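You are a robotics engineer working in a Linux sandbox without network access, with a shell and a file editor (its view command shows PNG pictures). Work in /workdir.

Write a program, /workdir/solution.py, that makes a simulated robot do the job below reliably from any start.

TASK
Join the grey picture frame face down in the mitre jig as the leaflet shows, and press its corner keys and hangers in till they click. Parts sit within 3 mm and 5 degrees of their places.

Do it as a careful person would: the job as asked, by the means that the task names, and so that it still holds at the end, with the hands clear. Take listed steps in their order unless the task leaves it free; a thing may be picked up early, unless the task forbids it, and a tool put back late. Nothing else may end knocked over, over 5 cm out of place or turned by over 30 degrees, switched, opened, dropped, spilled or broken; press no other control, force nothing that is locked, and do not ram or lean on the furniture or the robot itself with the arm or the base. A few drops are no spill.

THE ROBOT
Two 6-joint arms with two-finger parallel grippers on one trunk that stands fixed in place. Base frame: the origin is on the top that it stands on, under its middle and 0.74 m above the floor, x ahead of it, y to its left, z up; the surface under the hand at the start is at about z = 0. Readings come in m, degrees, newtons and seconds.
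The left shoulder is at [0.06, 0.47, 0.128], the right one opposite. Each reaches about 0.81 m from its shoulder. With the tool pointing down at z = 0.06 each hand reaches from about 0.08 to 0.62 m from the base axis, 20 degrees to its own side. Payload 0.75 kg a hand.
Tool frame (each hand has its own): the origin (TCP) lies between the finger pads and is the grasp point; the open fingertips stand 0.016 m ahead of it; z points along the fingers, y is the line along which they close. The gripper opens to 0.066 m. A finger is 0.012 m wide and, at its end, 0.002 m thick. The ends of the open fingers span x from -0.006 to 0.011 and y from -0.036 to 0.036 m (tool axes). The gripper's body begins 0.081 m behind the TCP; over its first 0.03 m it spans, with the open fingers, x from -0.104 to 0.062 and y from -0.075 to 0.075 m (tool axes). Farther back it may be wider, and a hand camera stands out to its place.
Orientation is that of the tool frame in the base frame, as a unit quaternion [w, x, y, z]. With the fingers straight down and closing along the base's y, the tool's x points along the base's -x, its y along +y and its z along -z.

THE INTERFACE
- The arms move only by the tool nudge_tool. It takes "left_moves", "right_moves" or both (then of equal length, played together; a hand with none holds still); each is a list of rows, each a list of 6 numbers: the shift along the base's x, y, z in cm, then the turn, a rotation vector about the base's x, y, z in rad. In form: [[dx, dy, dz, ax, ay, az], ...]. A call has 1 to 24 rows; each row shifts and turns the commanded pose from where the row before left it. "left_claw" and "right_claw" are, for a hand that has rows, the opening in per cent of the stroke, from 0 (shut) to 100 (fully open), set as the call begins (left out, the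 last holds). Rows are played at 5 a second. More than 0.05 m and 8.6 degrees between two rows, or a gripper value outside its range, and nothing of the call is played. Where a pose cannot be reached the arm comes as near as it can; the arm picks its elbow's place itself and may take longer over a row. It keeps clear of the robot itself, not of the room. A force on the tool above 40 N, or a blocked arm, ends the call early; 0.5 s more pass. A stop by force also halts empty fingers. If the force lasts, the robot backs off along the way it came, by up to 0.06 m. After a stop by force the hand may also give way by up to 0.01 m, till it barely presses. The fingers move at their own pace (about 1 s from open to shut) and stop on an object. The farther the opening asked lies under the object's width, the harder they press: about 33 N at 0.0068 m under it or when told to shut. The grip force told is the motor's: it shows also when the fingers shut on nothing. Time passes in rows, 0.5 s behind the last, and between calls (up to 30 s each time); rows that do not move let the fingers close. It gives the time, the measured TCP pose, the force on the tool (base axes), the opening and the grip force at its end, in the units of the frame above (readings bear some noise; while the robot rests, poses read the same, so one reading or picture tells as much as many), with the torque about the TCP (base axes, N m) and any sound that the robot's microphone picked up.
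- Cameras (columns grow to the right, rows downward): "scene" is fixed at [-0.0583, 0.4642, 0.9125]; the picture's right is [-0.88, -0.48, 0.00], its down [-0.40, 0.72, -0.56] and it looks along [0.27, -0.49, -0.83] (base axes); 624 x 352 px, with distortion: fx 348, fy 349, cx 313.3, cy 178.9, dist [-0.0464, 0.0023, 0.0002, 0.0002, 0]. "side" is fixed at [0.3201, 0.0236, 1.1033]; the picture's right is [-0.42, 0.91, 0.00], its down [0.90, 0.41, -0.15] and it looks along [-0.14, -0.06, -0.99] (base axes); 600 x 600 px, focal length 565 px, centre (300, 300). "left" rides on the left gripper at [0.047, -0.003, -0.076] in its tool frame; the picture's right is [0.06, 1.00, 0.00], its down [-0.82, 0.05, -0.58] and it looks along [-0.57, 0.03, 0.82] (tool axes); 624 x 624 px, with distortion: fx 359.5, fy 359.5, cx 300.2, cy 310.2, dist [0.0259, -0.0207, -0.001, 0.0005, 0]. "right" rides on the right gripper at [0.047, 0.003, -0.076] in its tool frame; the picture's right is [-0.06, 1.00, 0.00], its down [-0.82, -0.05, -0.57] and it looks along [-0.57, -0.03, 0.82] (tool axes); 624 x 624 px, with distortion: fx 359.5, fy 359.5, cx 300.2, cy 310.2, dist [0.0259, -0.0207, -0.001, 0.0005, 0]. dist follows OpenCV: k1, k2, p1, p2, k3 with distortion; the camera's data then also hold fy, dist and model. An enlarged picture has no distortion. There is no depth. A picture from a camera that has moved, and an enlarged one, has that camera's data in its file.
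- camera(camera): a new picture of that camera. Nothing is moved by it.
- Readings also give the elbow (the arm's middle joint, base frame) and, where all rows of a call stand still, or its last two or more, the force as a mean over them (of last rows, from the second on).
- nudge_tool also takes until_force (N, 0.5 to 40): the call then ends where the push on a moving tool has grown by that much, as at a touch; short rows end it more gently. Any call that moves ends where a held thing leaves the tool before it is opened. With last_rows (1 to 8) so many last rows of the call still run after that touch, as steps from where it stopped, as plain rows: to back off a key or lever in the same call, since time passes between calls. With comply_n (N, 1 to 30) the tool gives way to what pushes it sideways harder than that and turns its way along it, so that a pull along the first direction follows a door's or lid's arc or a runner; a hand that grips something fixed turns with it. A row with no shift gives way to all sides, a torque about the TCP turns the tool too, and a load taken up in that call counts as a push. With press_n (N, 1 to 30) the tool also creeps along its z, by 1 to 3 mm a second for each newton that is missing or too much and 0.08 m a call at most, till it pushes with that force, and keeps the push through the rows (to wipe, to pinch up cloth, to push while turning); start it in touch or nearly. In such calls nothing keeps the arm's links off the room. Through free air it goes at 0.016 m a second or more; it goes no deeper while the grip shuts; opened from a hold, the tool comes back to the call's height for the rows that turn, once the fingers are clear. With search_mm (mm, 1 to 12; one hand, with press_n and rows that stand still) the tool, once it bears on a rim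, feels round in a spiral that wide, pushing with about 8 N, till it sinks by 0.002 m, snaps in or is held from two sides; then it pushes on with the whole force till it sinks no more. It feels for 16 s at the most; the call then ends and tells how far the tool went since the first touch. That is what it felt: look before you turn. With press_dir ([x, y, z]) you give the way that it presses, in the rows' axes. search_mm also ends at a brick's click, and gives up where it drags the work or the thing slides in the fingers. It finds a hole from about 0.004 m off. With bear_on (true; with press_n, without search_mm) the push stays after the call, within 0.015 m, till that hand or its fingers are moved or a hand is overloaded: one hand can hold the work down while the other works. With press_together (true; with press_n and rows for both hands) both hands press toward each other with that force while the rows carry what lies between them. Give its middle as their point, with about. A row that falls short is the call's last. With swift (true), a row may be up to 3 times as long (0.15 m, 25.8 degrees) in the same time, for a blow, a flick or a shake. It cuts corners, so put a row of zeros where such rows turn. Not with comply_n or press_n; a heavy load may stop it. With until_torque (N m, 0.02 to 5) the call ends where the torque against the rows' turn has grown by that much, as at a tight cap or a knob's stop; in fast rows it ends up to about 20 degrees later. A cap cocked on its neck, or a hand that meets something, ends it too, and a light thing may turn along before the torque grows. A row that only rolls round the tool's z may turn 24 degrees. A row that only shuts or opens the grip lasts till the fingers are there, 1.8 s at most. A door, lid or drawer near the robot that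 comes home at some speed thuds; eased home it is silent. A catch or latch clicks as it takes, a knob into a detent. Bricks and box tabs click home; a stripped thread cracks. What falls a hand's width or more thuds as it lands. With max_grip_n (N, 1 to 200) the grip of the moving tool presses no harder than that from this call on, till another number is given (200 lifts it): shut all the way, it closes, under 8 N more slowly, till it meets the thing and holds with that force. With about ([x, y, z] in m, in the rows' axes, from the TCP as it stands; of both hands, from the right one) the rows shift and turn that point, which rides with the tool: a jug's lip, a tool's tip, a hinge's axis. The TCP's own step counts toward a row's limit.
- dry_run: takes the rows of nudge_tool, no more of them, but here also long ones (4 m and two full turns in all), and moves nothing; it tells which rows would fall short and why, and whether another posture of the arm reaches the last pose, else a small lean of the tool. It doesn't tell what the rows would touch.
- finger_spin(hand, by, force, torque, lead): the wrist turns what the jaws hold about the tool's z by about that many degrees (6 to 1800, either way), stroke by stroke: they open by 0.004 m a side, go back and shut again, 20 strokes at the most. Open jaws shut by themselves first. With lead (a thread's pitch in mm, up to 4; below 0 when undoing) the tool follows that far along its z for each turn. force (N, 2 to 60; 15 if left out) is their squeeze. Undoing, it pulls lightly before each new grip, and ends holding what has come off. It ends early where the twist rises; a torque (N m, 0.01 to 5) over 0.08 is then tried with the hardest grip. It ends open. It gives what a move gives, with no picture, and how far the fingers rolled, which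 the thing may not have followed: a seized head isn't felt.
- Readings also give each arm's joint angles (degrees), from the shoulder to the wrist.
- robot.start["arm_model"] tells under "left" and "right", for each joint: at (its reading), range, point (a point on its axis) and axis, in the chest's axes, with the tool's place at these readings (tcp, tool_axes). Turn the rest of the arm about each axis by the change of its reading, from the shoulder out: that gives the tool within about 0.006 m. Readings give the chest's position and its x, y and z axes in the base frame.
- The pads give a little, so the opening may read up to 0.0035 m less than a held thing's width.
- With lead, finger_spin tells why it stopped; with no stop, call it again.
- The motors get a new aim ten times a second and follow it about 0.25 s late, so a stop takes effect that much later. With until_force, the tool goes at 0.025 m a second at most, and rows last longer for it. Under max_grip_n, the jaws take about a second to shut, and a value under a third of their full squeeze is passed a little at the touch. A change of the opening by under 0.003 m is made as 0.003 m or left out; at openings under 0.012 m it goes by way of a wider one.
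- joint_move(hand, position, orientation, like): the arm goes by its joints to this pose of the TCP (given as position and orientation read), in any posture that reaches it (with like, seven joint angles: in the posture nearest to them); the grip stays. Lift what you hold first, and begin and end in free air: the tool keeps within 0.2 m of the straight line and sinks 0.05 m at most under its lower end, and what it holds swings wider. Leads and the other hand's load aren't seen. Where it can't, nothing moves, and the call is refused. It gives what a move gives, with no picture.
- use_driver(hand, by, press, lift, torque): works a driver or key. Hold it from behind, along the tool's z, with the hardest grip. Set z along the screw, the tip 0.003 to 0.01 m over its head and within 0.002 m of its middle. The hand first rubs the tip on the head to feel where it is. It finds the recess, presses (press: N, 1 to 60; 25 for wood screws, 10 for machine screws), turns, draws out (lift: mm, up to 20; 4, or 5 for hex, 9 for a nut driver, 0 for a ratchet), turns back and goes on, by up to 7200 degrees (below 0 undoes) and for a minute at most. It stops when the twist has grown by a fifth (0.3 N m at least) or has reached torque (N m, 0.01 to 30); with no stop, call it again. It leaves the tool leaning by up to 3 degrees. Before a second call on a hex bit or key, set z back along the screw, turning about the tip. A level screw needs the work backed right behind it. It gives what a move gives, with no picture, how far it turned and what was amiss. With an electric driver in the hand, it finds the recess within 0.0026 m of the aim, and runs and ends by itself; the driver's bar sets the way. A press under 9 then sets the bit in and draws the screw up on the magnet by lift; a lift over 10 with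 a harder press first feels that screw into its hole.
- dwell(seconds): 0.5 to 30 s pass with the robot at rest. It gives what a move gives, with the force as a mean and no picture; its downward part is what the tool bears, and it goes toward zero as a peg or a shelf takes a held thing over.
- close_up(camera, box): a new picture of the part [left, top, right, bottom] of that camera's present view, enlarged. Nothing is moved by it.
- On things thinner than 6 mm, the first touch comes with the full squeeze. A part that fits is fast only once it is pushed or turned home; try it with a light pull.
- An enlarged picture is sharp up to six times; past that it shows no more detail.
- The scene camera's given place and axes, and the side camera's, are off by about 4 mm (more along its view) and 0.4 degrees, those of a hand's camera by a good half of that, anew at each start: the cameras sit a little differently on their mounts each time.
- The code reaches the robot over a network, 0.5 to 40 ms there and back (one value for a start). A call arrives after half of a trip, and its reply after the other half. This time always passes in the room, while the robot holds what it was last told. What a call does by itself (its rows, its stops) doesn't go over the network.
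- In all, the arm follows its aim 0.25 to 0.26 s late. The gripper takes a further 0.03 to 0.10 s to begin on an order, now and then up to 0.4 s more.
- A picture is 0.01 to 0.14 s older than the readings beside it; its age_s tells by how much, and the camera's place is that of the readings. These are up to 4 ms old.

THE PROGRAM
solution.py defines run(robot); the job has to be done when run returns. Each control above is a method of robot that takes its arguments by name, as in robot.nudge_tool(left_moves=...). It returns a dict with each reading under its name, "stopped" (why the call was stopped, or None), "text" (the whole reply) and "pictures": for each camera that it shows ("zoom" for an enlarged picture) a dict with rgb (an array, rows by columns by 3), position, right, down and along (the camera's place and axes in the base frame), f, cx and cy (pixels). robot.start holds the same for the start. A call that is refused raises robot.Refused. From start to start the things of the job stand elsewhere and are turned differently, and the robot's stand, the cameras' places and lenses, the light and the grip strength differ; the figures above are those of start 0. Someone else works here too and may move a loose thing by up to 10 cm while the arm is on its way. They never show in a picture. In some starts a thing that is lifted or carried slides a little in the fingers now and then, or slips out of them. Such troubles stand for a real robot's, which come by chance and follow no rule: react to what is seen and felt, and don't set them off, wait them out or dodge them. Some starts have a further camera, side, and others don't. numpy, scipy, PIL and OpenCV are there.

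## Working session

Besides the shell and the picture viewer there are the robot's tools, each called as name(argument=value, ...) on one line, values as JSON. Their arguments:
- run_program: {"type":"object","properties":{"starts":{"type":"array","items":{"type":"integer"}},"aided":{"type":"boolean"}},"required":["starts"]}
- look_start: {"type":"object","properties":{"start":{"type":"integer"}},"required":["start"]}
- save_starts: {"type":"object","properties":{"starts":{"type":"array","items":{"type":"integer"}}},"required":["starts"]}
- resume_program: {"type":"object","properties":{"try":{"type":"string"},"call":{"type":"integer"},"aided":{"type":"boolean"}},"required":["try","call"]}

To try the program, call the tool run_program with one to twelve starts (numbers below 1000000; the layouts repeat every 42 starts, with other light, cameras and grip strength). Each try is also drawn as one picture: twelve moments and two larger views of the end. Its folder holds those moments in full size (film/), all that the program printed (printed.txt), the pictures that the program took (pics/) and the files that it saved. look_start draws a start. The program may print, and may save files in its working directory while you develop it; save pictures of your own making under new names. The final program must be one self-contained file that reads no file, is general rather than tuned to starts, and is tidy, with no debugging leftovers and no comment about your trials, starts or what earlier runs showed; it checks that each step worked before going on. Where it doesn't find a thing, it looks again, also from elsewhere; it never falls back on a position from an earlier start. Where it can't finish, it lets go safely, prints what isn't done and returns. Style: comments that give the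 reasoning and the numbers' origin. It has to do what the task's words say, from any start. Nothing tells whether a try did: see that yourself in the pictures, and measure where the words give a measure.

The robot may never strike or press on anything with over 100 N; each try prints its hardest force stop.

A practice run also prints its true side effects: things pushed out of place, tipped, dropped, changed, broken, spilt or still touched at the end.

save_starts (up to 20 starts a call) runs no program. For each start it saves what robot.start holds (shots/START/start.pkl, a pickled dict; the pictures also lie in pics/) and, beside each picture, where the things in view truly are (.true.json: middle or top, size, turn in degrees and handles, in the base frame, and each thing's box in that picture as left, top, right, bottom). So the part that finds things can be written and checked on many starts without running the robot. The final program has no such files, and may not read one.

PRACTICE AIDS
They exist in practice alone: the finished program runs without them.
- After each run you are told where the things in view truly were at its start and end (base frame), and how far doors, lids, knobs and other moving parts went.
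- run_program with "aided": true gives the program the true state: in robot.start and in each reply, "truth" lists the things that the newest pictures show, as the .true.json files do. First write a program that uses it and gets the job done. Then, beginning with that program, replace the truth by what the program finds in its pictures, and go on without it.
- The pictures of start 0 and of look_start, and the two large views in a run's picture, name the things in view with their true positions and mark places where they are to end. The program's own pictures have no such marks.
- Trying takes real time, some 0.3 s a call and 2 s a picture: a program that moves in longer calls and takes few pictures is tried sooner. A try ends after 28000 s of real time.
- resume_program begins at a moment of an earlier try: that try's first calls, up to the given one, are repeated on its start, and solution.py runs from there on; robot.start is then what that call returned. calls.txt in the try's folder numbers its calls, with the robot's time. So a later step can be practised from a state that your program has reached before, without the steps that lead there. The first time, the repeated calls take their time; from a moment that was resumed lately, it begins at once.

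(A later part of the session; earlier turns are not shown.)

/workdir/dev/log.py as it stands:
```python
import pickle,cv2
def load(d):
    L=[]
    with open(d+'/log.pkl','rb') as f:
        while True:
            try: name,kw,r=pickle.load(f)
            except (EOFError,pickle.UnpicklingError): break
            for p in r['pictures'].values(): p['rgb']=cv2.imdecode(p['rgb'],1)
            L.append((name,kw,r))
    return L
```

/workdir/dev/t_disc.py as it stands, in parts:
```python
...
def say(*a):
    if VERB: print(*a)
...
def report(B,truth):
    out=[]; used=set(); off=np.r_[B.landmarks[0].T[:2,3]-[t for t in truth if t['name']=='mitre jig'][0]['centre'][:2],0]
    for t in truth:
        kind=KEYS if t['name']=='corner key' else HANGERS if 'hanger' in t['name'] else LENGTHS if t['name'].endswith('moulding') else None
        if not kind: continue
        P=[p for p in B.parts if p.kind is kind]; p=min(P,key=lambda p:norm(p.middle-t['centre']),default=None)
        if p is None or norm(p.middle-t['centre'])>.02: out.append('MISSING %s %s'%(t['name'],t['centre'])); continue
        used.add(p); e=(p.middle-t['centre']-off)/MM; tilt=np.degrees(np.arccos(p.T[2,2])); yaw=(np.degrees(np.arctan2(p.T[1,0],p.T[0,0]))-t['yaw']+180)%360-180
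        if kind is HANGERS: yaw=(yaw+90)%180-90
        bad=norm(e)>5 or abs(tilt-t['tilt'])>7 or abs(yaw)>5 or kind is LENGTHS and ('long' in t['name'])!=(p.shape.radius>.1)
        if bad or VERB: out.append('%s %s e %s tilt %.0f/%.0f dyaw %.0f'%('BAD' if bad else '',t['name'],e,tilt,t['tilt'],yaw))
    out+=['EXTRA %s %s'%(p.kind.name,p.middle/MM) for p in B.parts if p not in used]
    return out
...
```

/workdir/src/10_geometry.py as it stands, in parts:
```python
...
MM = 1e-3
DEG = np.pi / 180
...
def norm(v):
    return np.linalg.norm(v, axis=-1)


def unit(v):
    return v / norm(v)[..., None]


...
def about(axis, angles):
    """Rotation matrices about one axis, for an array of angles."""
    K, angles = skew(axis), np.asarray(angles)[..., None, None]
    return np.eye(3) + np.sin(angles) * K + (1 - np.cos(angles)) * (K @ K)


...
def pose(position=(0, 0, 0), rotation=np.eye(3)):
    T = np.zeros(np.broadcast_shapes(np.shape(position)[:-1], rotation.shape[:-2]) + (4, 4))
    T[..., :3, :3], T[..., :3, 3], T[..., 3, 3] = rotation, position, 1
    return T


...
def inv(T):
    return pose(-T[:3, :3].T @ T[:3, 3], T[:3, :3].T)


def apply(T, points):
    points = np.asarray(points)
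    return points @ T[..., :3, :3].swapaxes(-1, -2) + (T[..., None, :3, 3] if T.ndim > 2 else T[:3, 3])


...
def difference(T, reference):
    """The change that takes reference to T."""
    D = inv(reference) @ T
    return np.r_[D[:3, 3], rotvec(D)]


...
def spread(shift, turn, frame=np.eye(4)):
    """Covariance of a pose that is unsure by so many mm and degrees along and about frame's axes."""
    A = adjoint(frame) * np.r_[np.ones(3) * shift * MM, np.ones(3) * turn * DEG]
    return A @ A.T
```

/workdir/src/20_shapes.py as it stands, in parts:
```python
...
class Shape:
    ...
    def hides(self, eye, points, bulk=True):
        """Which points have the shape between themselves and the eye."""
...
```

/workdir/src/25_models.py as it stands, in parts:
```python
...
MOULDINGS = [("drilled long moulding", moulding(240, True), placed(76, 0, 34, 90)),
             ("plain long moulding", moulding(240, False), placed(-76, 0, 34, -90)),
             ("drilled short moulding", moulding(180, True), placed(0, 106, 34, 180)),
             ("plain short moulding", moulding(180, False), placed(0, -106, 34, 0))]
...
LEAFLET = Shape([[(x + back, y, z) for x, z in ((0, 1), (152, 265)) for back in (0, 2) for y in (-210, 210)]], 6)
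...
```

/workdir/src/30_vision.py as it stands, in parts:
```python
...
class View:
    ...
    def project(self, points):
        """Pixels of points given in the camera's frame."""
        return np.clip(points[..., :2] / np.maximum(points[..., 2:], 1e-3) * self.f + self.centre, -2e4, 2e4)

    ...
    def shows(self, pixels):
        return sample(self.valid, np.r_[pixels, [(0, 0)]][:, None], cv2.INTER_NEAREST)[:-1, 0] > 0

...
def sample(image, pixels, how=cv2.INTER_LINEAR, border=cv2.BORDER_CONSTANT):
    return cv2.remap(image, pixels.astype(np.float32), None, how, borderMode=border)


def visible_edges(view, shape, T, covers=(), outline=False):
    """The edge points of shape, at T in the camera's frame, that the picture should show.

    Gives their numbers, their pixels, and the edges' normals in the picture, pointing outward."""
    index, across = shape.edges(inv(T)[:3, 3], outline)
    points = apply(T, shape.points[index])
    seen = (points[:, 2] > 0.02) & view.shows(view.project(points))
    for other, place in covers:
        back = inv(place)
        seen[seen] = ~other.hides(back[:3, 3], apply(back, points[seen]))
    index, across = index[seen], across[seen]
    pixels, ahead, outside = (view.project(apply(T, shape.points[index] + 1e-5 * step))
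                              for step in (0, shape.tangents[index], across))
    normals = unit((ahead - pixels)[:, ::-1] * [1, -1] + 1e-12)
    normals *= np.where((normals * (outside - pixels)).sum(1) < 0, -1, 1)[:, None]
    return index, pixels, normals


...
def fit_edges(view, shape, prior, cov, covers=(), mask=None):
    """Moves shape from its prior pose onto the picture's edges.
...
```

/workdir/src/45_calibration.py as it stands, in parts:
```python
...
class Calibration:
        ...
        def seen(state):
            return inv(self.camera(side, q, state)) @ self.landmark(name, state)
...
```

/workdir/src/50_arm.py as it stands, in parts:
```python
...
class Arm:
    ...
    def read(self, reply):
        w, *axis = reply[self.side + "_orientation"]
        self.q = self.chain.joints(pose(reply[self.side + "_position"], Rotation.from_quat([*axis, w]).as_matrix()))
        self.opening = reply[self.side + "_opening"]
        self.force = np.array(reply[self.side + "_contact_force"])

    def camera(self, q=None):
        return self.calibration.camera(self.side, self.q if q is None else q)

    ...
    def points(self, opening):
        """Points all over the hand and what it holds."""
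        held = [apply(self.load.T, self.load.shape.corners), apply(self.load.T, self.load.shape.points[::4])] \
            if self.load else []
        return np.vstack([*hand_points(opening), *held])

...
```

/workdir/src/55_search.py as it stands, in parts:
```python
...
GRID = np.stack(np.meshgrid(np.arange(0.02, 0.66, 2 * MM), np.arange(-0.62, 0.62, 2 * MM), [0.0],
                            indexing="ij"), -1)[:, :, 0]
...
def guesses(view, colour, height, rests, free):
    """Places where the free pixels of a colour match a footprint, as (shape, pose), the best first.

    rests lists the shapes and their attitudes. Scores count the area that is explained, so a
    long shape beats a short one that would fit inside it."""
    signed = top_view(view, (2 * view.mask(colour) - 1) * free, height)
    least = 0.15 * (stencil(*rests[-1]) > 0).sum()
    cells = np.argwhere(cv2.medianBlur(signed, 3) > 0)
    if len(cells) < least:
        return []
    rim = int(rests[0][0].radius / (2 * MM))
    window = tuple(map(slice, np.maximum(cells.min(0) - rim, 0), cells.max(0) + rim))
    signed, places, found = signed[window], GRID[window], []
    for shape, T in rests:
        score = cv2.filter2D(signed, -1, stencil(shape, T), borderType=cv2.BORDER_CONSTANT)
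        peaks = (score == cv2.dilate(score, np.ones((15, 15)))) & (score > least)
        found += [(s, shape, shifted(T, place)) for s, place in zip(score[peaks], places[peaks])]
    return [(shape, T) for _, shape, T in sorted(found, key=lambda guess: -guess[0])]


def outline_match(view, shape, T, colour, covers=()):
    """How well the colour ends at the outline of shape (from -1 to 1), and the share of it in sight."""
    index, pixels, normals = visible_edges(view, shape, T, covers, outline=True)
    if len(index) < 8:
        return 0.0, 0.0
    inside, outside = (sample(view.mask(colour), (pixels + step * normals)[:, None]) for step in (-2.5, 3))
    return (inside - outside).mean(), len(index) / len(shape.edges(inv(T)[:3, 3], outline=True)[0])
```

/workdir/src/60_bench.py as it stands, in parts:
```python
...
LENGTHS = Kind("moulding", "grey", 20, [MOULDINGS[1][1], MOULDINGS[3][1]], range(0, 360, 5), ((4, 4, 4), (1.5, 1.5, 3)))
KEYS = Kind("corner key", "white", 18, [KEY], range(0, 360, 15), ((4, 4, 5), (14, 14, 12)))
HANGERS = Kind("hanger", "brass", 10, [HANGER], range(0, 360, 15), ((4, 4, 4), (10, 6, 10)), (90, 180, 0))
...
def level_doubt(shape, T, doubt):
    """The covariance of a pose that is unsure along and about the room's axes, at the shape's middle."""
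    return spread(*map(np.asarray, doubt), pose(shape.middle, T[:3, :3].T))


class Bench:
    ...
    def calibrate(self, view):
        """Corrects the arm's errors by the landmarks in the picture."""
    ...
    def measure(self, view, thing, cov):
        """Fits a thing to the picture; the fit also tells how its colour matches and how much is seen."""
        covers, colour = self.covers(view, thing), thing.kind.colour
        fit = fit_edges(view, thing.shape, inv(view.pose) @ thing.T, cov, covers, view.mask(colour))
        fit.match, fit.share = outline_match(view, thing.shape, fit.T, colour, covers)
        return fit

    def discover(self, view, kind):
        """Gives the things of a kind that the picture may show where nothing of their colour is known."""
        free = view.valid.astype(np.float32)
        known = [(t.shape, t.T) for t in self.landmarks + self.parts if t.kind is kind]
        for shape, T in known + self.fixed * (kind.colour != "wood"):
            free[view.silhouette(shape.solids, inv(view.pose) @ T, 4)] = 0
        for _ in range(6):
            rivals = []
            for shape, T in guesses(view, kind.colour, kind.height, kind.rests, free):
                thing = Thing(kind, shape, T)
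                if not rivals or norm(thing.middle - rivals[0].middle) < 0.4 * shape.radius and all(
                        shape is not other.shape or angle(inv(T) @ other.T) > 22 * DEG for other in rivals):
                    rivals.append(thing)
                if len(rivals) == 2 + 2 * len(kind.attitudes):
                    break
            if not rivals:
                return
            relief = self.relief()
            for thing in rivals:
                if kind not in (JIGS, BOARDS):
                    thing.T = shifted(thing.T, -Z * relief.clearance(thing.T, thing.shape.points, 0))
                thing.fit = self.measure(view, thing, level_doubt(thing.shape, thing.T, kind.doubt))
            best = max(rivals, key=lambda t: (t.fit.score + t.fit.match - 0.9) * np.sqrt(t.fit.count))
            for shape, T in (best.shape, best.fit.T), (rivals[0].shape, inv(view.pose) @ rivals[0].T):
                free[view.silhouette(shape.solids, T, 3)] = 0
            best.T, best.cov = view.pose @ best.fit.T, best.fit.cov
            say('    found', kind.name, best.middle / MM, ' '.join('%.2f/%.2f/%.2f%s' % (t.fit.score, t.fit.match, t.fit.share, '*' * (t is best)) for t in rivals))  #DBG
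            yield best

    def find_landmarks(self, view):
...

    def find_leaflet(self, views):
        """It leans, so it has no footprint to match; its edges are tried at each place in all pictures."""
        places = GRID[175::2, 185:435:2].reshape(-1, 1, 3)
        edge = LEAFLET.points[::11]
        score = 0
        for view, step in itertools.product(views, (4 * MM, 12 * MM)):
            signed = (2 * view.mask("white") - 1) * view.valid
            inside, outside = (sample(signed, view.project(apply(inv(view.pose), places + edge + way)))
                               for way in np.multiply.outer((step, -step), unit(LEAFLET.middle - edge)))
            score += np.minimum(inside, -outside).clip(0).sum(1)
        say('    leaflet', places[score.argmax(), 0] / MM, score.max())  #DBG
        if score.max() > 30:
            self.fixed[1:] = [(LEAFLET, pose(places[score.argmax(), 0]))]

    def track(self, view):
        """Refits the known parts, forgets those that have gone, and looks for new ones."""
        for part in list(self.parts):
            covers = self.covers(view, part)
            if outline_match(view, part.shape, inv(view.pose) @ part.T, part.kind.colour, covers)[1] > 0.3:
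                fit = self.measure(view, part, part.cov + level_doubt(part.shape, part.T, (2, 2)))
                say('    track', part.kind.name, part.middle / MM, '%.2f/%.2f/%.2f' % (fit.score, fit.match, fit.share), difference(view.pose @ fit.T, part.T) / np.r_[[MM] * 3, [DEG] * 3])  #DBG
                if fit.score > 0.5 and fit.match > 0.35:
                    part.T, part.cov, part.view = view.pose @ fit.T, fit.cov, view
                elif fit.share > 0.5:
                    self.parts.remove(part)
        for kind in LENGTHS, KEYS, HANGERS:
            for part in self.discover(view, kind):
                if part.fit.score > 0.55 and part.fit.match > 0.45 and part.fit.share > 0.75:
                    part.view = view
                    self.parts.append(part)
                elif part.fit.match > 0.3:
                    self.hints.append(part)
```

View /workdir/dev/m.png

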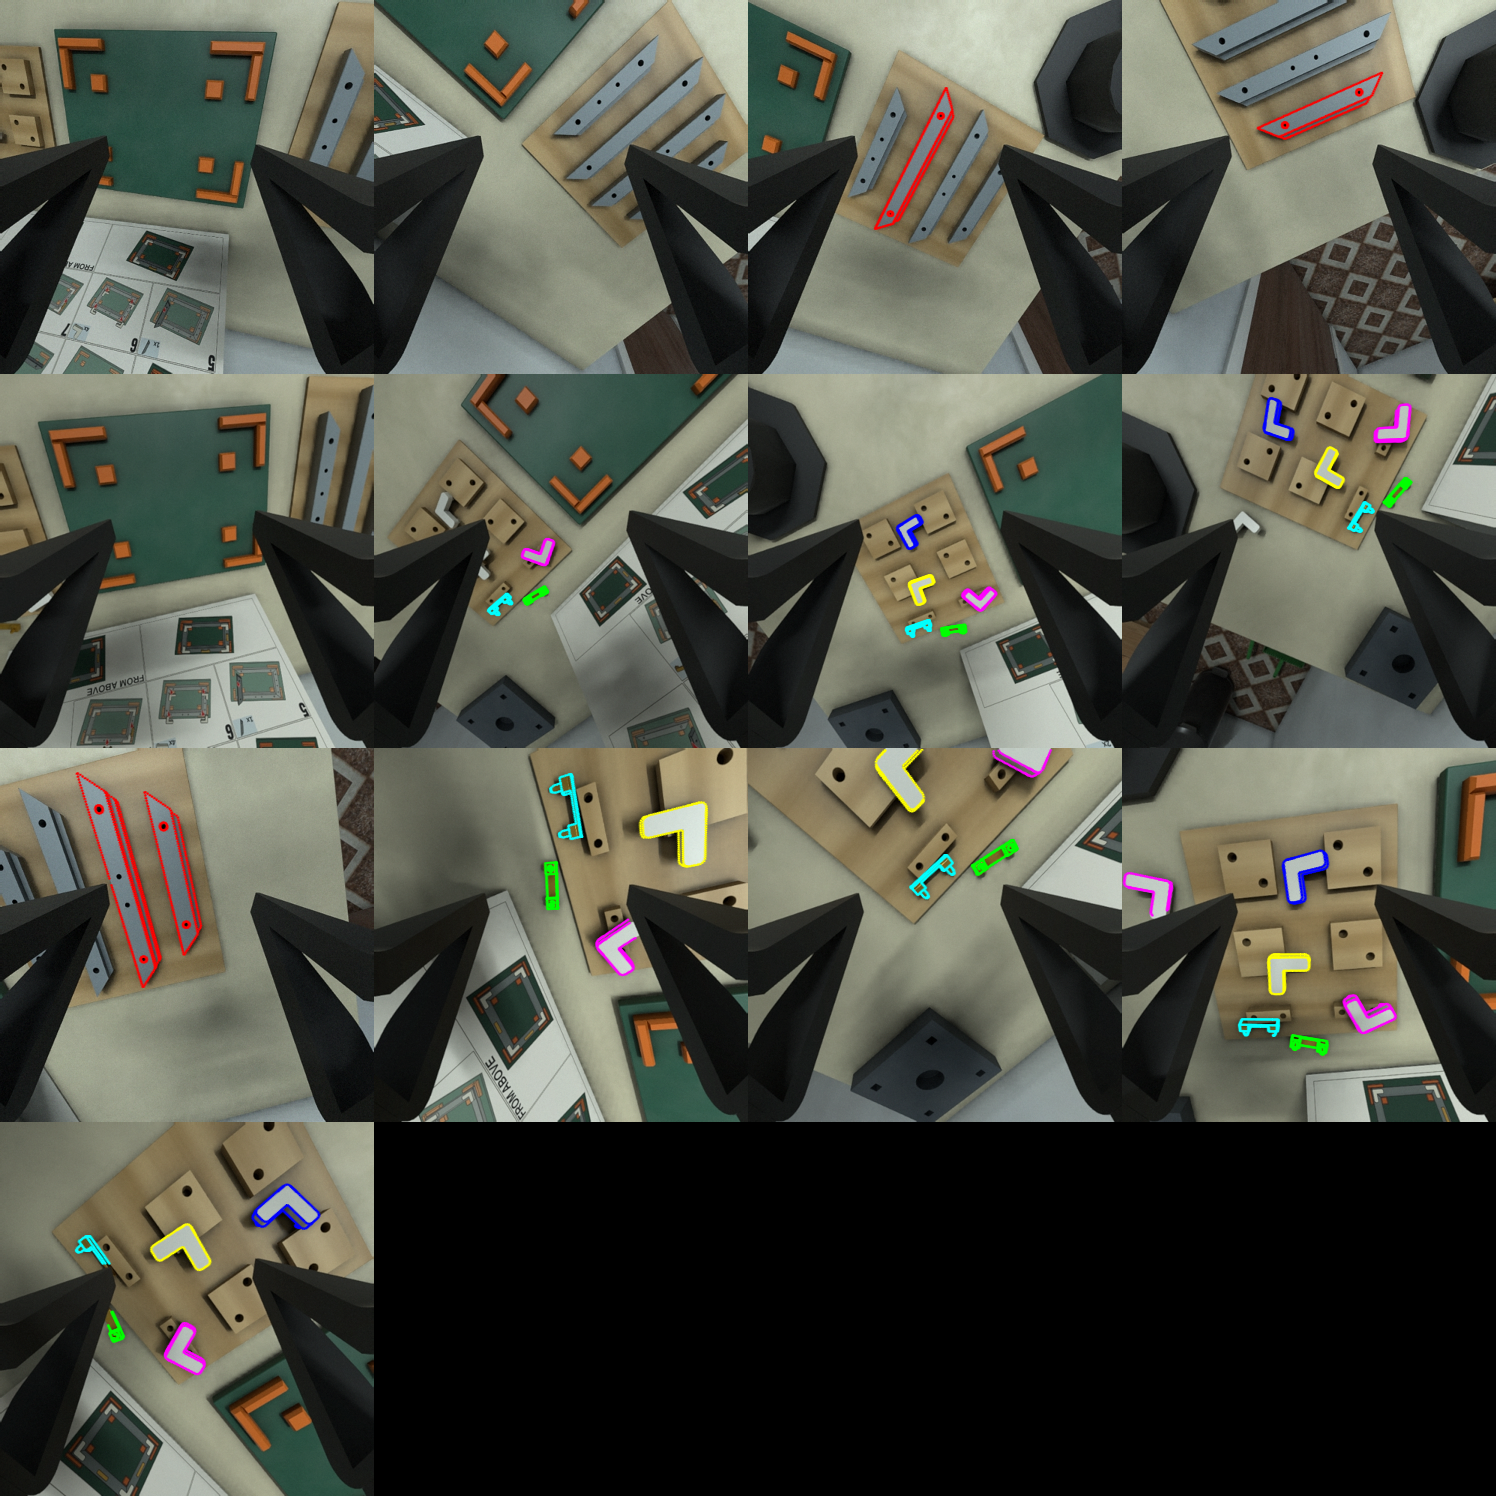

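```bash
cd /workdir; python - <<'E'
p='/workdir/src/30_vision.py'; s=open(p).read()
s=s.replace('''    for other, place in covers:
        back = inv(place)
        seen[seen] = ~other.hides(back[:3, 3], apply(back, points[seen]))
''','''    # Drawn 4 mm nearer, the points aren't hidden by what they rest on if the pose is a little off.
    for other, place in covers:
        back = inv(place)
        seen[seen] = ~other.hides(back[:3, 3], apply(back, (points - 4 * MM * unit(points))[seen]))
''')
open(p,'w').write(s)

p='/workdir/src/55_search.py'; s=open(p).read()
s=s.replace("least = 0.15 *","least = 0.2 *")
s+='''

def identify(view, shape, T):
    """Which moulding of that length lies at T, by its holes; None if they aren't all plain to see."""
    drilled, plain = (m for _, m, _ in MOULDINGS if m.radius == shape.radius)
    pixels = view.project(apply(T, drilled.holes[:, None] + np.outer([0, -8, 8], X * MM)))
    bright = sample(view.tones, pixels)[..., 0]
    dark = bright[:, 1:].min(1) - bright[:, 0] > 0.3
    if view.shows(pixels.reshape(-1, 2)).all() and dark[:2].all() and dark[2] == dark[3]:
        return drilled if dark[2] else plain
    return None
'''
open(p,'w').write(s)

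p='/workdir/src/60_bench.py'; s=open(p).read()
s=s.replace("key=lambda t: (t.fit.score + t.fit.match - 0.9) * np.sqrt(t.fit.count))","key=lambda t: (t.fit.score + t.fit.match - 0.6) * t.fit.count ** 0.25)")
s=s.replace('''            yield best
''','''            if best.fit.score + best.fit.match > 0.9:
                yield best
            elif next(misses):
                return
''').replace('''        for _ in range(6):
            rivals = []''','''        misses = itertools.count()
        for _ in range(6):
            rivals = []''')
a=s.index('    def find_leaflet'); 
s=s[:a]+'''    def find_leaflet(self, views):
        """It leans, so it has no footprint to match; its edges are tried at each place in all pictures."""
        places = pose(GRID[175:265:2, 195:425:3].reshape(-1, 3), about(Z, np.radians([[-3], [0], [3]]))).reshape(-1, 4, 4)
        edge, score = LEAFLET.points[::11], 0
        for view in views:
            signed = (2 * view.mask("white") - 1) * view.valid
            for step in 4 * MM, 12 * MM:
                inside, outside = (sample(signed, view.project(apply(inv(view.pose) @ places, edge + way)))
                                   for way in np.multiply.outer((step, -step), unit(LEAFLET.middle - edge)))
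                score += np.minimum(inside, -outside).clip(0).sum(1)
        say('    leaflet', places[score.argmax(), :2, 3] / MM, score.max())  #DBG
        if score.max() > 25:
            self.fixed[1:] = [(LEAFLET, places[score.argmax()])]

    def track(self, view):
        """Refits the known parts, forgets those that have gone, and looks for new ones."""
        for part in list(self.parts):
            covers = self.covers(view, part)
            if outline_match(view, part.shape, inv(view.pose) @ part.T, part.kind.colour, covers)[1] > 0.15:
                fit = self.measure(view, part, part.cov + level_doubt(part.shape, part.T, (1.5, 1)))
                say('    track', part.kind.name, part.middle / MM, '%.2f/%.2f/%.2f' % (fit.score, fit.match, fit.share), difference(view.pose @ fit.T, part.T) / np.r_[[MM] * 3, [DEG] * 3])  #DBG
                if fit.score > 0.5 and fit.match > 0.3:
                    part.T, part.cov, part.view = view.pose @ fit.T, fit.cov, view
                elif fit.share > 0.4 and fit.score + fit.match < 0.75:
                    self.forget(part)
        for kind in () if view.arm.load else (LENGTHS, KEYS, HANGERS):
            for part in self.discover(view, kind):
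                shape = identify(view, part.shape, part.fit.T) if kind is LENGTHS else part.shape
                if shape and part.fit.score > 0.55 and part.fit.match > 0.45 and part.fit.share > 0.7:
                    part.shape, part.view = shape, view
                    self.parts = [p for p in self.parts if kind is not LENGTHS or p.shape is not shape] + [part]
                else:
                    self.hints.append(part)

    def forget(self, part):
        self.parts.remove(part)
        self.hints.append(part)

    def picture(self, arm):
        return self.robot.camera(camera=arm.side)["pictures"][arm.side]

    def look(self, arm):
        view = arm.view(self.picture(arm))
        if arm.load:
            self.measure_load(view)
        self.calibrate(view)
        self.track(view)
        debug(self, view)  #DBG
        return view

    def measure_load(self, view):
        """The jaws square a part up along their y, but it may slide and swing between them."""
        arm, load = view.arm, view.arm.load
        for doubt in np.array([[(3, 1, 3), (3, 6, 3)], [(10, 1, 8), (5, 18, 5)]]):
            fit = fit_edges(view, load.shape, arm.tips @ load.T, spread(*doubt, inv(load.T)),
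                            mask=view.mask(load.kind.colour))
            say('    load %.2f %d' % (fit.score, fit.count), difference(inv(arm.tips) @ fit.T, load.T) / np.r_[[MM] * 3, [DEG] * 3])  #DBG
            if fit.score > 0.5:
                load.T = inv(arm.tips) @ fit.T
                return
'''
open(p,'w').write(s)
p='/workdir/dev/t_disc.py'; s=open(p).read()
s=s.replace("bad=norm(e)>5 or abs(tilt-t['tilt'])>7 or abs(yaw)>5 or kind is LENGTHS and ('long' in t['name'])!=(p.shape.radius>.1)","bad=norm(e)>8 or abs(tilt-t['tilt'])>12 or abs(yaw)>6 or kind is LENGTHS and not any(n==t['name'] and m is p.shape for n,m,_ in MOULDINGS)")
open(p,'w').write(s)
E
cd dev; time python t_disc.py | cut -c1-110
```

```text
== 012_start1 3 leaflet [-0.5 -2.0] t 4 9 hints 8
      after close: MISSING plain long moulding [0.315, 0.367, 0.016]
== 012_start12 3 leaflet [-1.5 -6.0] t 4 11 hints 6
    MISSING corner key [0.253, -0.452, 0.009]
      after close: BAD corner key e [ -3.0 -12.5 -13.3] tilt 29/19 dyaw -3
== 012_start13 3 leaflet [ 3.5  4.0] t 4 11 hints 8
== 012_start16 3 leaflet [-0.5  6.0] t 4 12 hints 6
    BAD bridge hanger e [ 4.1 -0.1 -2.9] tilt 13/0 dyaw 1
== 012_start2 3 leaflet [-2.5  4.0] t 4 10 hints 7
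    MISSING plain short moulding [0.33, 0.5, 0.016]
      after close: BAD corner key e [ 2.2  1.0  2.8] tilt 2/0 dyaw -8
== 012_start20 3 leaflet [ 4.5 -2.0] t 4 12 hints 10
    MISSING drilled long moulding [0.28, 0.305, 0.016]
    MISSING bridge hanger [0.275, -0.463, 0.005]
      after close: MISSING drilled long moulding [0.28, 0.305, 0.016]
== 012_start3 3 leaflet [ 3.5  0.0] t 4 10 hints 5
    MISSING corner key [0.252, -0.448, 0.015]
== 012_start35 3 leaflet [-4.5  4.0] t 4 10 hints 10
    BAD bridge hanger e [ 3.3  0.6 -8.9] tilt 174/180 dyaw -0
== 012_start37 3 leaflet [ 2.5  2.0] t 4 11 hints 5
    BAD corner key e [ 3.4  1.1 -4.1] tilt 4/28 dyaw 5
    BAD bridge hanger e [ 5.7  1.3 -2.4] tilt 15/0 dyaw 1
      after close: BAD bridge hanger e [ 6.9  0.8 -4.4] tilt 8/0 dyaw 2
== 012_start4 3 leaflet [ 8.5  0.0] t 4 10 hints 5
    BAD bridge hanger e [-1.1 -0.6 -4.8] tilt 88/70 dyaw 2
== 012_start5 3 leaflet [-4.5  0.0] t 4 12 hints 8
      after close: BAD plain long moulding e [-1.0  3.8  7.8] tilt 2/0 dyaw 1
== 012_start7 3 leaflet [-2.5  8.0] t 4 11 hints 4
real	3m40.186s
user	3m40.810s
sys	0m1.624s
```

```bash
cd /workdir; wc -l src/*; cat src/60_bench.py; python - <<'E'
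import sys; sys.path.insert(0,'dev')
import log
L=log.load('runs/012_start3'); r=L[2][2]; print({k:(v if k not in('pictures','truth') else '...') for k,v in r.items()})
print(L[0][2]['arm_model']['right']['range'])
E
```

```text
   94 src/10_geometry.py
  102 src/20_shapes.py
   84 src/25_models.py
  168 src/30_vision.py
   61 src/40_chain.py
   80 src/45_calibration.py
   49 src/47_relief.py
  173 src/50_arm.py
   71 src/55_search.py
  189 src/60_bench.py
 1071 total


# ----------------------------------------------------------------------------- what stands where

class Kind:
    """How to search for one sort of thing.

    height (mm) is that of the plane on which its outline is drawn; rolls are the ways that it can
    rest, as turns about its own x; doubt is how far (mm, degrees) a guess may be off."""

    def __init__(self, name, colour, height, shapes, yaws, doubt, rolls=(0,)):
        self.name, self.colour, self.height, self.shapes, self.doubt = name, colour, height * MM, shapes, doubt
        self.attitudes = [about(X, roll * DEG) for roll in rolls]
        self.rests = [(shape, pose(-(R @ shape.middle) * [1, 1, 0], R)) for shape in shapes
                      for R in (about(Z, yaw * DEG) @ attitude for yaw in yaws for attitude in self.attitudes)]


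SQUARE = range(-28, 29, 4)
JIGS = Kind("jig", "orange", 25, [JIG], SQUARE, (10, 4))
BOARDS = Kind("board", "wood", 6, [MOULDING_BOARD, FITTINGS_BOARD], SQUARE, (10, 4))
LENGTHS = Kind("moulding", "grey", 20, [MOULDINGS[1][1], MOULDINGS[3][1]], range(0, 360, 5), ((4, 4, 4), (1.5, 1.5, 3)))
KEYS = Kind("corner key", "white", 18, [KEY], range(0, 360, 15), ((4, 4, 5), (14, 14, 12)))
HANGERS = Kind("hanger", "brass", 10, [HANGER], range(0, 360, 15), ((4, 4, 4), (10, 6, 10)), (90, 180, 0))


class Thing:
    """Something on the table at the pose T; for a part in the fingers, T is in the hand's frame."""

    def __init__(self, kind, shape, T, cov=None):
        self.kind, self.shape, self.T, self.cov = kind, shape, T, cov

    @property
    def middle(self):
        return apply(self.T, self.shape.middle)


def level_doubt(shape, T, doubt):
    """The covariance of a pose that is unsure along and about the room's axes, at the shape's middle."""
    return spread(*map(np.asarray, doubt), pose(shape.middle, T[:3, :3].T))


class Bench:
    """All that is known of the things on the table, kept up to date from the hands' cameras."""

    def __init__(self, robot):
        self.robot = robot
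        self.calibration = Calibration({side: Chain(robot.start, side) for side in MOUNTS})
        self.arms = [Arm(robot, side, self.calibration) for side in MOUNTS]
        self.landmarks, self.parts = [], []
        self.hints = []  # parts that were glimpsed, but not well enough to be sure of them
        # Until the leaflet is found, all the room that it might take up is kept clear.
        self.fixed = [(STANDS, np.eye(4)), *((LEAFLET, placed(420, y, 0)) for y in (-200, 200))]

    def relief(self, but=None):
        return Relief([*self.fixed, *((t.shape, t.T) for t in self.landmarks + self.parts if t is not but)])

    def covers(self, view, but=None):
        """What may hide a thing, in the camera's frame."""
        back, arm = inv(view.pose), view.arm
        return [(t.shape, arm.tips @ t.T if t is arm.load else back @ t.T)
                for t in (*self.landmarks, *self.parts, arm.load) if t and t is not but]

    def calibrate(self, view):
        """Corrects the arm's errors by the landmarks in the picture."""
        calibration, side = self.calibration, view.arm.side
        calibration.move(side, view.q)
        for landmark in self.landmarks:
            view.pose = view.arm.camera(view.q)
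            expected = calibration.expect(side, view.q, landmark)
            fit = fit_edges(view, landmark.shape, *expected[:2], self.covers(view, landmark),
                            view.mask(landmark.kind.colour))
            say('    landmark', landmark.kind.name, '%.2f %d' % (fit.score, fit.count), difference(fit.T, expected[0]) / np.r_[[MM] * 3, [DEG] * 3])  #DBG
            if fit.score > 0.5:
                calibration.correct(expected, fit)
        view.pose = view.arm.camera(view.q)
        for landmark in self.landmarks:
            landmark.T = calibration.landmark(landmark)

    def measure(self, view, thing, cov):
        """Fits a thing to the picture; the fit also tells how its colour matches and how much is seen."""
        covers, colour = self.covers(view, thing), thing.kind.colour
        fit = fit_edges(view, thing.shape, inv(view.pose) @ thing.T, cov, covers, view.mask(colour))
        fit.match, fit.share = outline_match(view, thing.shape, fit.T, colour, covers)
        return fit

    def discover(self, view, kind):
        """Gives the things of a kind that the picture may show where nothing of their colour is known."""
        free = view.valid.astype(np.float32)
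        known = [(t.shape, t.T) for t in self.landmarks + self.parts if t.kind is kind]
        for shape, T in known + self.fixed * (kind.colour != "wood"):
            free[view.silhouette(shape.solids, inv(view.pose) @ T, 4)] = 0
        misses = itertools.count()
        for _ in range(6):
            rivals = []
            for shape, T in guesses(view, kind.colour, kind.height, kind.rests, free):
                thing = Thing(kind, shape, T)
                if not rivals or norm(thing.middle - rivals[0].middle) < 0.4 * shape.radius and all(
                        shape is not other.shape or angle(inv(T) @ other.T) > 22 * DEG for other in rivals):
                    rivals.append(thing)
                if len(rivals) == 2 + 2 * len(kind.attitudes):
                    break
            if not rivals:
                return
            relief = self.relief()
            for thing in rivals:
                if kind not in (JIGS, BOARDS):
                    thing.T = shifted(thing.T, -Z * relief.clearance(thing.T, thing.shape.points, 0))
                thing.fit = self.measure(view, thing, level_doubt(thing.shape, thing.T, kind.doubt))
            best = max(rivals, key=lambda t: (t.fit.score + t.fit.match - 0.6) * t.fit.count ** 0.25)
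            for shape, T in (best.shape, best.fit.T), (rivals[0].shape, inv(view.pose) @ rivals[0].T):
                free[view.silhouette(shape.solids, T, 3)] = 0
            best.T, best.cov = view.pose @ best.fit.T, best.fit.cov
            say('    found', kind.name, best.middle / MM, ' '.join('%.2f/%.2f/%.2f%s' % (t.fit.score, t.fit.match, t.fit.share, '*' * (t is best)) for t in rivals))  #DBG
            if best.fit.score + best.fit.match > 0.9:
                yield best
            elif next(misses):
                return

    def find_landmarks(self, view):
        for kind in JIGS, BOARDS:
            missing = [shape for shape in kind.shapes if all(shape is not t.shape for t in self.landmarks)]
            for thing in itertools.islice(self.discover(view, kind), len(missing)):
                if thing.shape in missing and thing.fit.score > 0.55 and min(thing.fit.match, thing.fit.share) > 0.5:
                    missing.remove(thing.shape)
                    self.calibration.add(thing, thing.T)
                    thing.T = self.calibration.landmark(thing)
                    self.landmarks.append(thing)
                    self.calibrate(view)

    def find_leaflet(self, views):
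        """It leans, so it has no footprint to match; its edges are tried at each place in all pictures."""
        places = pose(GRID[175:265:2, 195:425:3].reshape(-1, 3), about(Z, np.radians([[-3], [0], [3]]))).reshape(-1, 4, 4)
        edge, score = LEAFLET.points[::11], 0
        for view in views:
            signed = (2 * view.mask("white") - 1) * view.valid
            for step in 4 * MM, 12 * MM:
                inside, outside = (sample(signed, view.project(apply(inv(view.pose) @ places, edge + way)))
                                   for way in np.multiply.outer((step, -step), unit(LEAFLET.middle - edge)))
                score += np.minimum(inside, -outside).clip(0).sum(1)
        say('    leaflet', places[score.argmax(), :2, 3] / MM, score.max())  #DBG
        if score.max() > 25:
            self.fixed[1:] = [(LEAFLET, places[score.argmax()])]

    def track(self, view):
        """Refits the known parts, forgets those that have gone, and looks for new ones."""
        for part in list(self.parts):
            covers = self.covers(view, part)
            if outline_match(view, part.shape, inv(view.pose) @ part.T, part.kind.colour, covers)[1] > 0.15:
                fit = self.measure(view, part, part.cov + level_doubt(part.shape, part.T, (1.5, 1)))
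                say('    track', part.kind.name, part.middle / MM, '%.2f/%.2f/%.2f' % (fit.score, fit.match, fit.share), difference(view.pose @ fit.T, part.T) / np.r_[[MM] * 3, [DEG] * 3])  #DBG
                if fit.score > 0.5 and fit.match > 0.3:
                    part.T, part.cov, part.view = view.pose @ fit.T, fit.cov, view
                elif fit.share > 0.4 and fit.score + fit.match < 0.75:
                    self.forget(part)
        for kind in () if view.arm.load else (LENGTHS, KEYS, HANGERS):
            for part in self.discover(view, kind):
                shape = identify(view, part.shape, part.fit.T) if kind is LENGTHS else part.shape
                if shape and part.fit.score > 0.55 and part.fit.match > 0.45 and part.fit.share > 0.7:
                    part.shape, part.view = shape, view
                    self.parts = [p for p in self.parts if kind is not LENGTHS or p.shape is not shape] + [part]
                else:
                    self.hints.append(part)

    def forget(self, part):
        self.parts.remove(part)
        self.hints.append(part)

    def picture(self, arm):
        return self.robot.camera(camera=arm.side)["pictures"][arm.side]

    def look(self, arm):
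        view = arm.view(self.picture(arm))
        if arm.load:
            self.measure_load(view)
        self.calibrate(view)
        self.track(view)
        debug(self, view)  #DBG
        return view

    def measure_load(self, view):
        """The jaws square a part up along their y, but it may slide and swing between them."""
        arm, load = view.arm, view.arm.load
        for doubt in np.array([[(3, 1, 3), (3, 6, 3)], [(10, 1, 8), (5, 18, 5)]]):
            fit = fit_edges(view, load.shape, arm.tips @ load.T, spread(*doubt, inv(load.T)),
                            mask=view.mask(load.kind.colour))
            say('    load %.2f %d' % (fit.score, fit.count), difference(inv(arm.tips) @ fit.T, load.T) / np.r_[[MM] * 3, [DEG] * 3])  #DBG
            if fit.score > 0.5:
                load.T = inv(arm.tips) @ fit.T
                return
{'stopped': None, 'text': "time_s: 3.8\nleft_position: [0.2785, 0.0529, 0.2462]\nleft_orientation: [-0.118, 0.016, 0.986, -0.116]\nleft_contact_force: [13.3, -19.2, 8.2]\nleft_mean force: [12.04, -17.78, 7.78]\nleft_ft_torque: [0.3, 0.08, -0.04]\nleft_opening: 0.0661\nleft_finger_force: 0.1\nleft_joint angles: [54.5, 20.6, 0.0, 60.3, 18.9, 96.0, 55.0]\nleft_elbow: [0.1539, 0.339, 0.3882]\nright_position: [0.2704, -0.5002, 0.2173]\nright_orientation: [0.003, 0.001, 1.0, 0.003]\nright_contact_force: [8.8, -0.2, 6.1]\nright_mean force: [9.15, -0.23, 5.64]\nright_ft_torque: [0.04, 0.31, -0.05]\nright_opening: 0.0661\nright_finger_force: 0.0\nright_joint angles: [-8.4, -28.0, 0.0, 118.7, 0.3, 89.1, -8.4]\nright_elbow: [-0.0271, -0.457, 0.4208]\nleft joints allow a turn about the tool's z of: [230.0, -120.0]\nchest position: [-0.0002, -0.0001, 0.1282]\nchest axes: [[1.0, 0.0, 0.0], [0.0, 1.0, 0.0], [0.0, 0.0, 1.0]]", 'time_s': 3.8,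 'left_position': [0.2785, 0.0529, 0.2462], 'left_orientation': [-0.118, 0.016, 0.986, -0.116], 'left_contact_force': [13.3, -19.2, 8.2], 'left_mean force': [12.04, -17.78, 7.78], 'left_ft_torque': [0.3, 0.08, -0.04], 'left_opening': 0.0661, 'left_finger_force': 0.1, 'left_joint angles': [54.5, 20.6, 0.0, 60.3, 18.9, 96.0, 55.0], 'left_elbow': [0.1539, 0.339, 0.3882], 'right_position': [0.2704, -0.5002, 0.2173], 'right_orientation': [0.003, 0.001, 1.0, 0.003], 'right_contact_force': [8.8, -0.2, 6.1], 'right_mean force': [9.15, -0.23, 5.64], 'right_ft_torque': [0.04, 0.31, -0.05], 'right_opening': 0.0661, 'right_finger_force': 0.0, 'right_joint angles': [-8.4, -28.0, 0.0, 118.7, 0.3, 89.1, -8.4], 'right_elbow': [-0.0271, -0.457, 0.4208], "left joints allow a turn about the tool's z of": [230.0, -120.0], 'chest position': [-0.0002, -0.0001, 0.1282], 'chest axes': [[1.0, 0.0, 0.0], [0.0, 1.0, 0.0], [0.0, 0.0, 1.0]], 'truth': '...', 'pictures': '...'}
[[-175.0, 175.0], [-104.0, 70.0], [0.0, 0.0], [2.0, 178.0], [-175.0, 175.0], [-105.0, 126.0], [-175.0, 175.0]]
```

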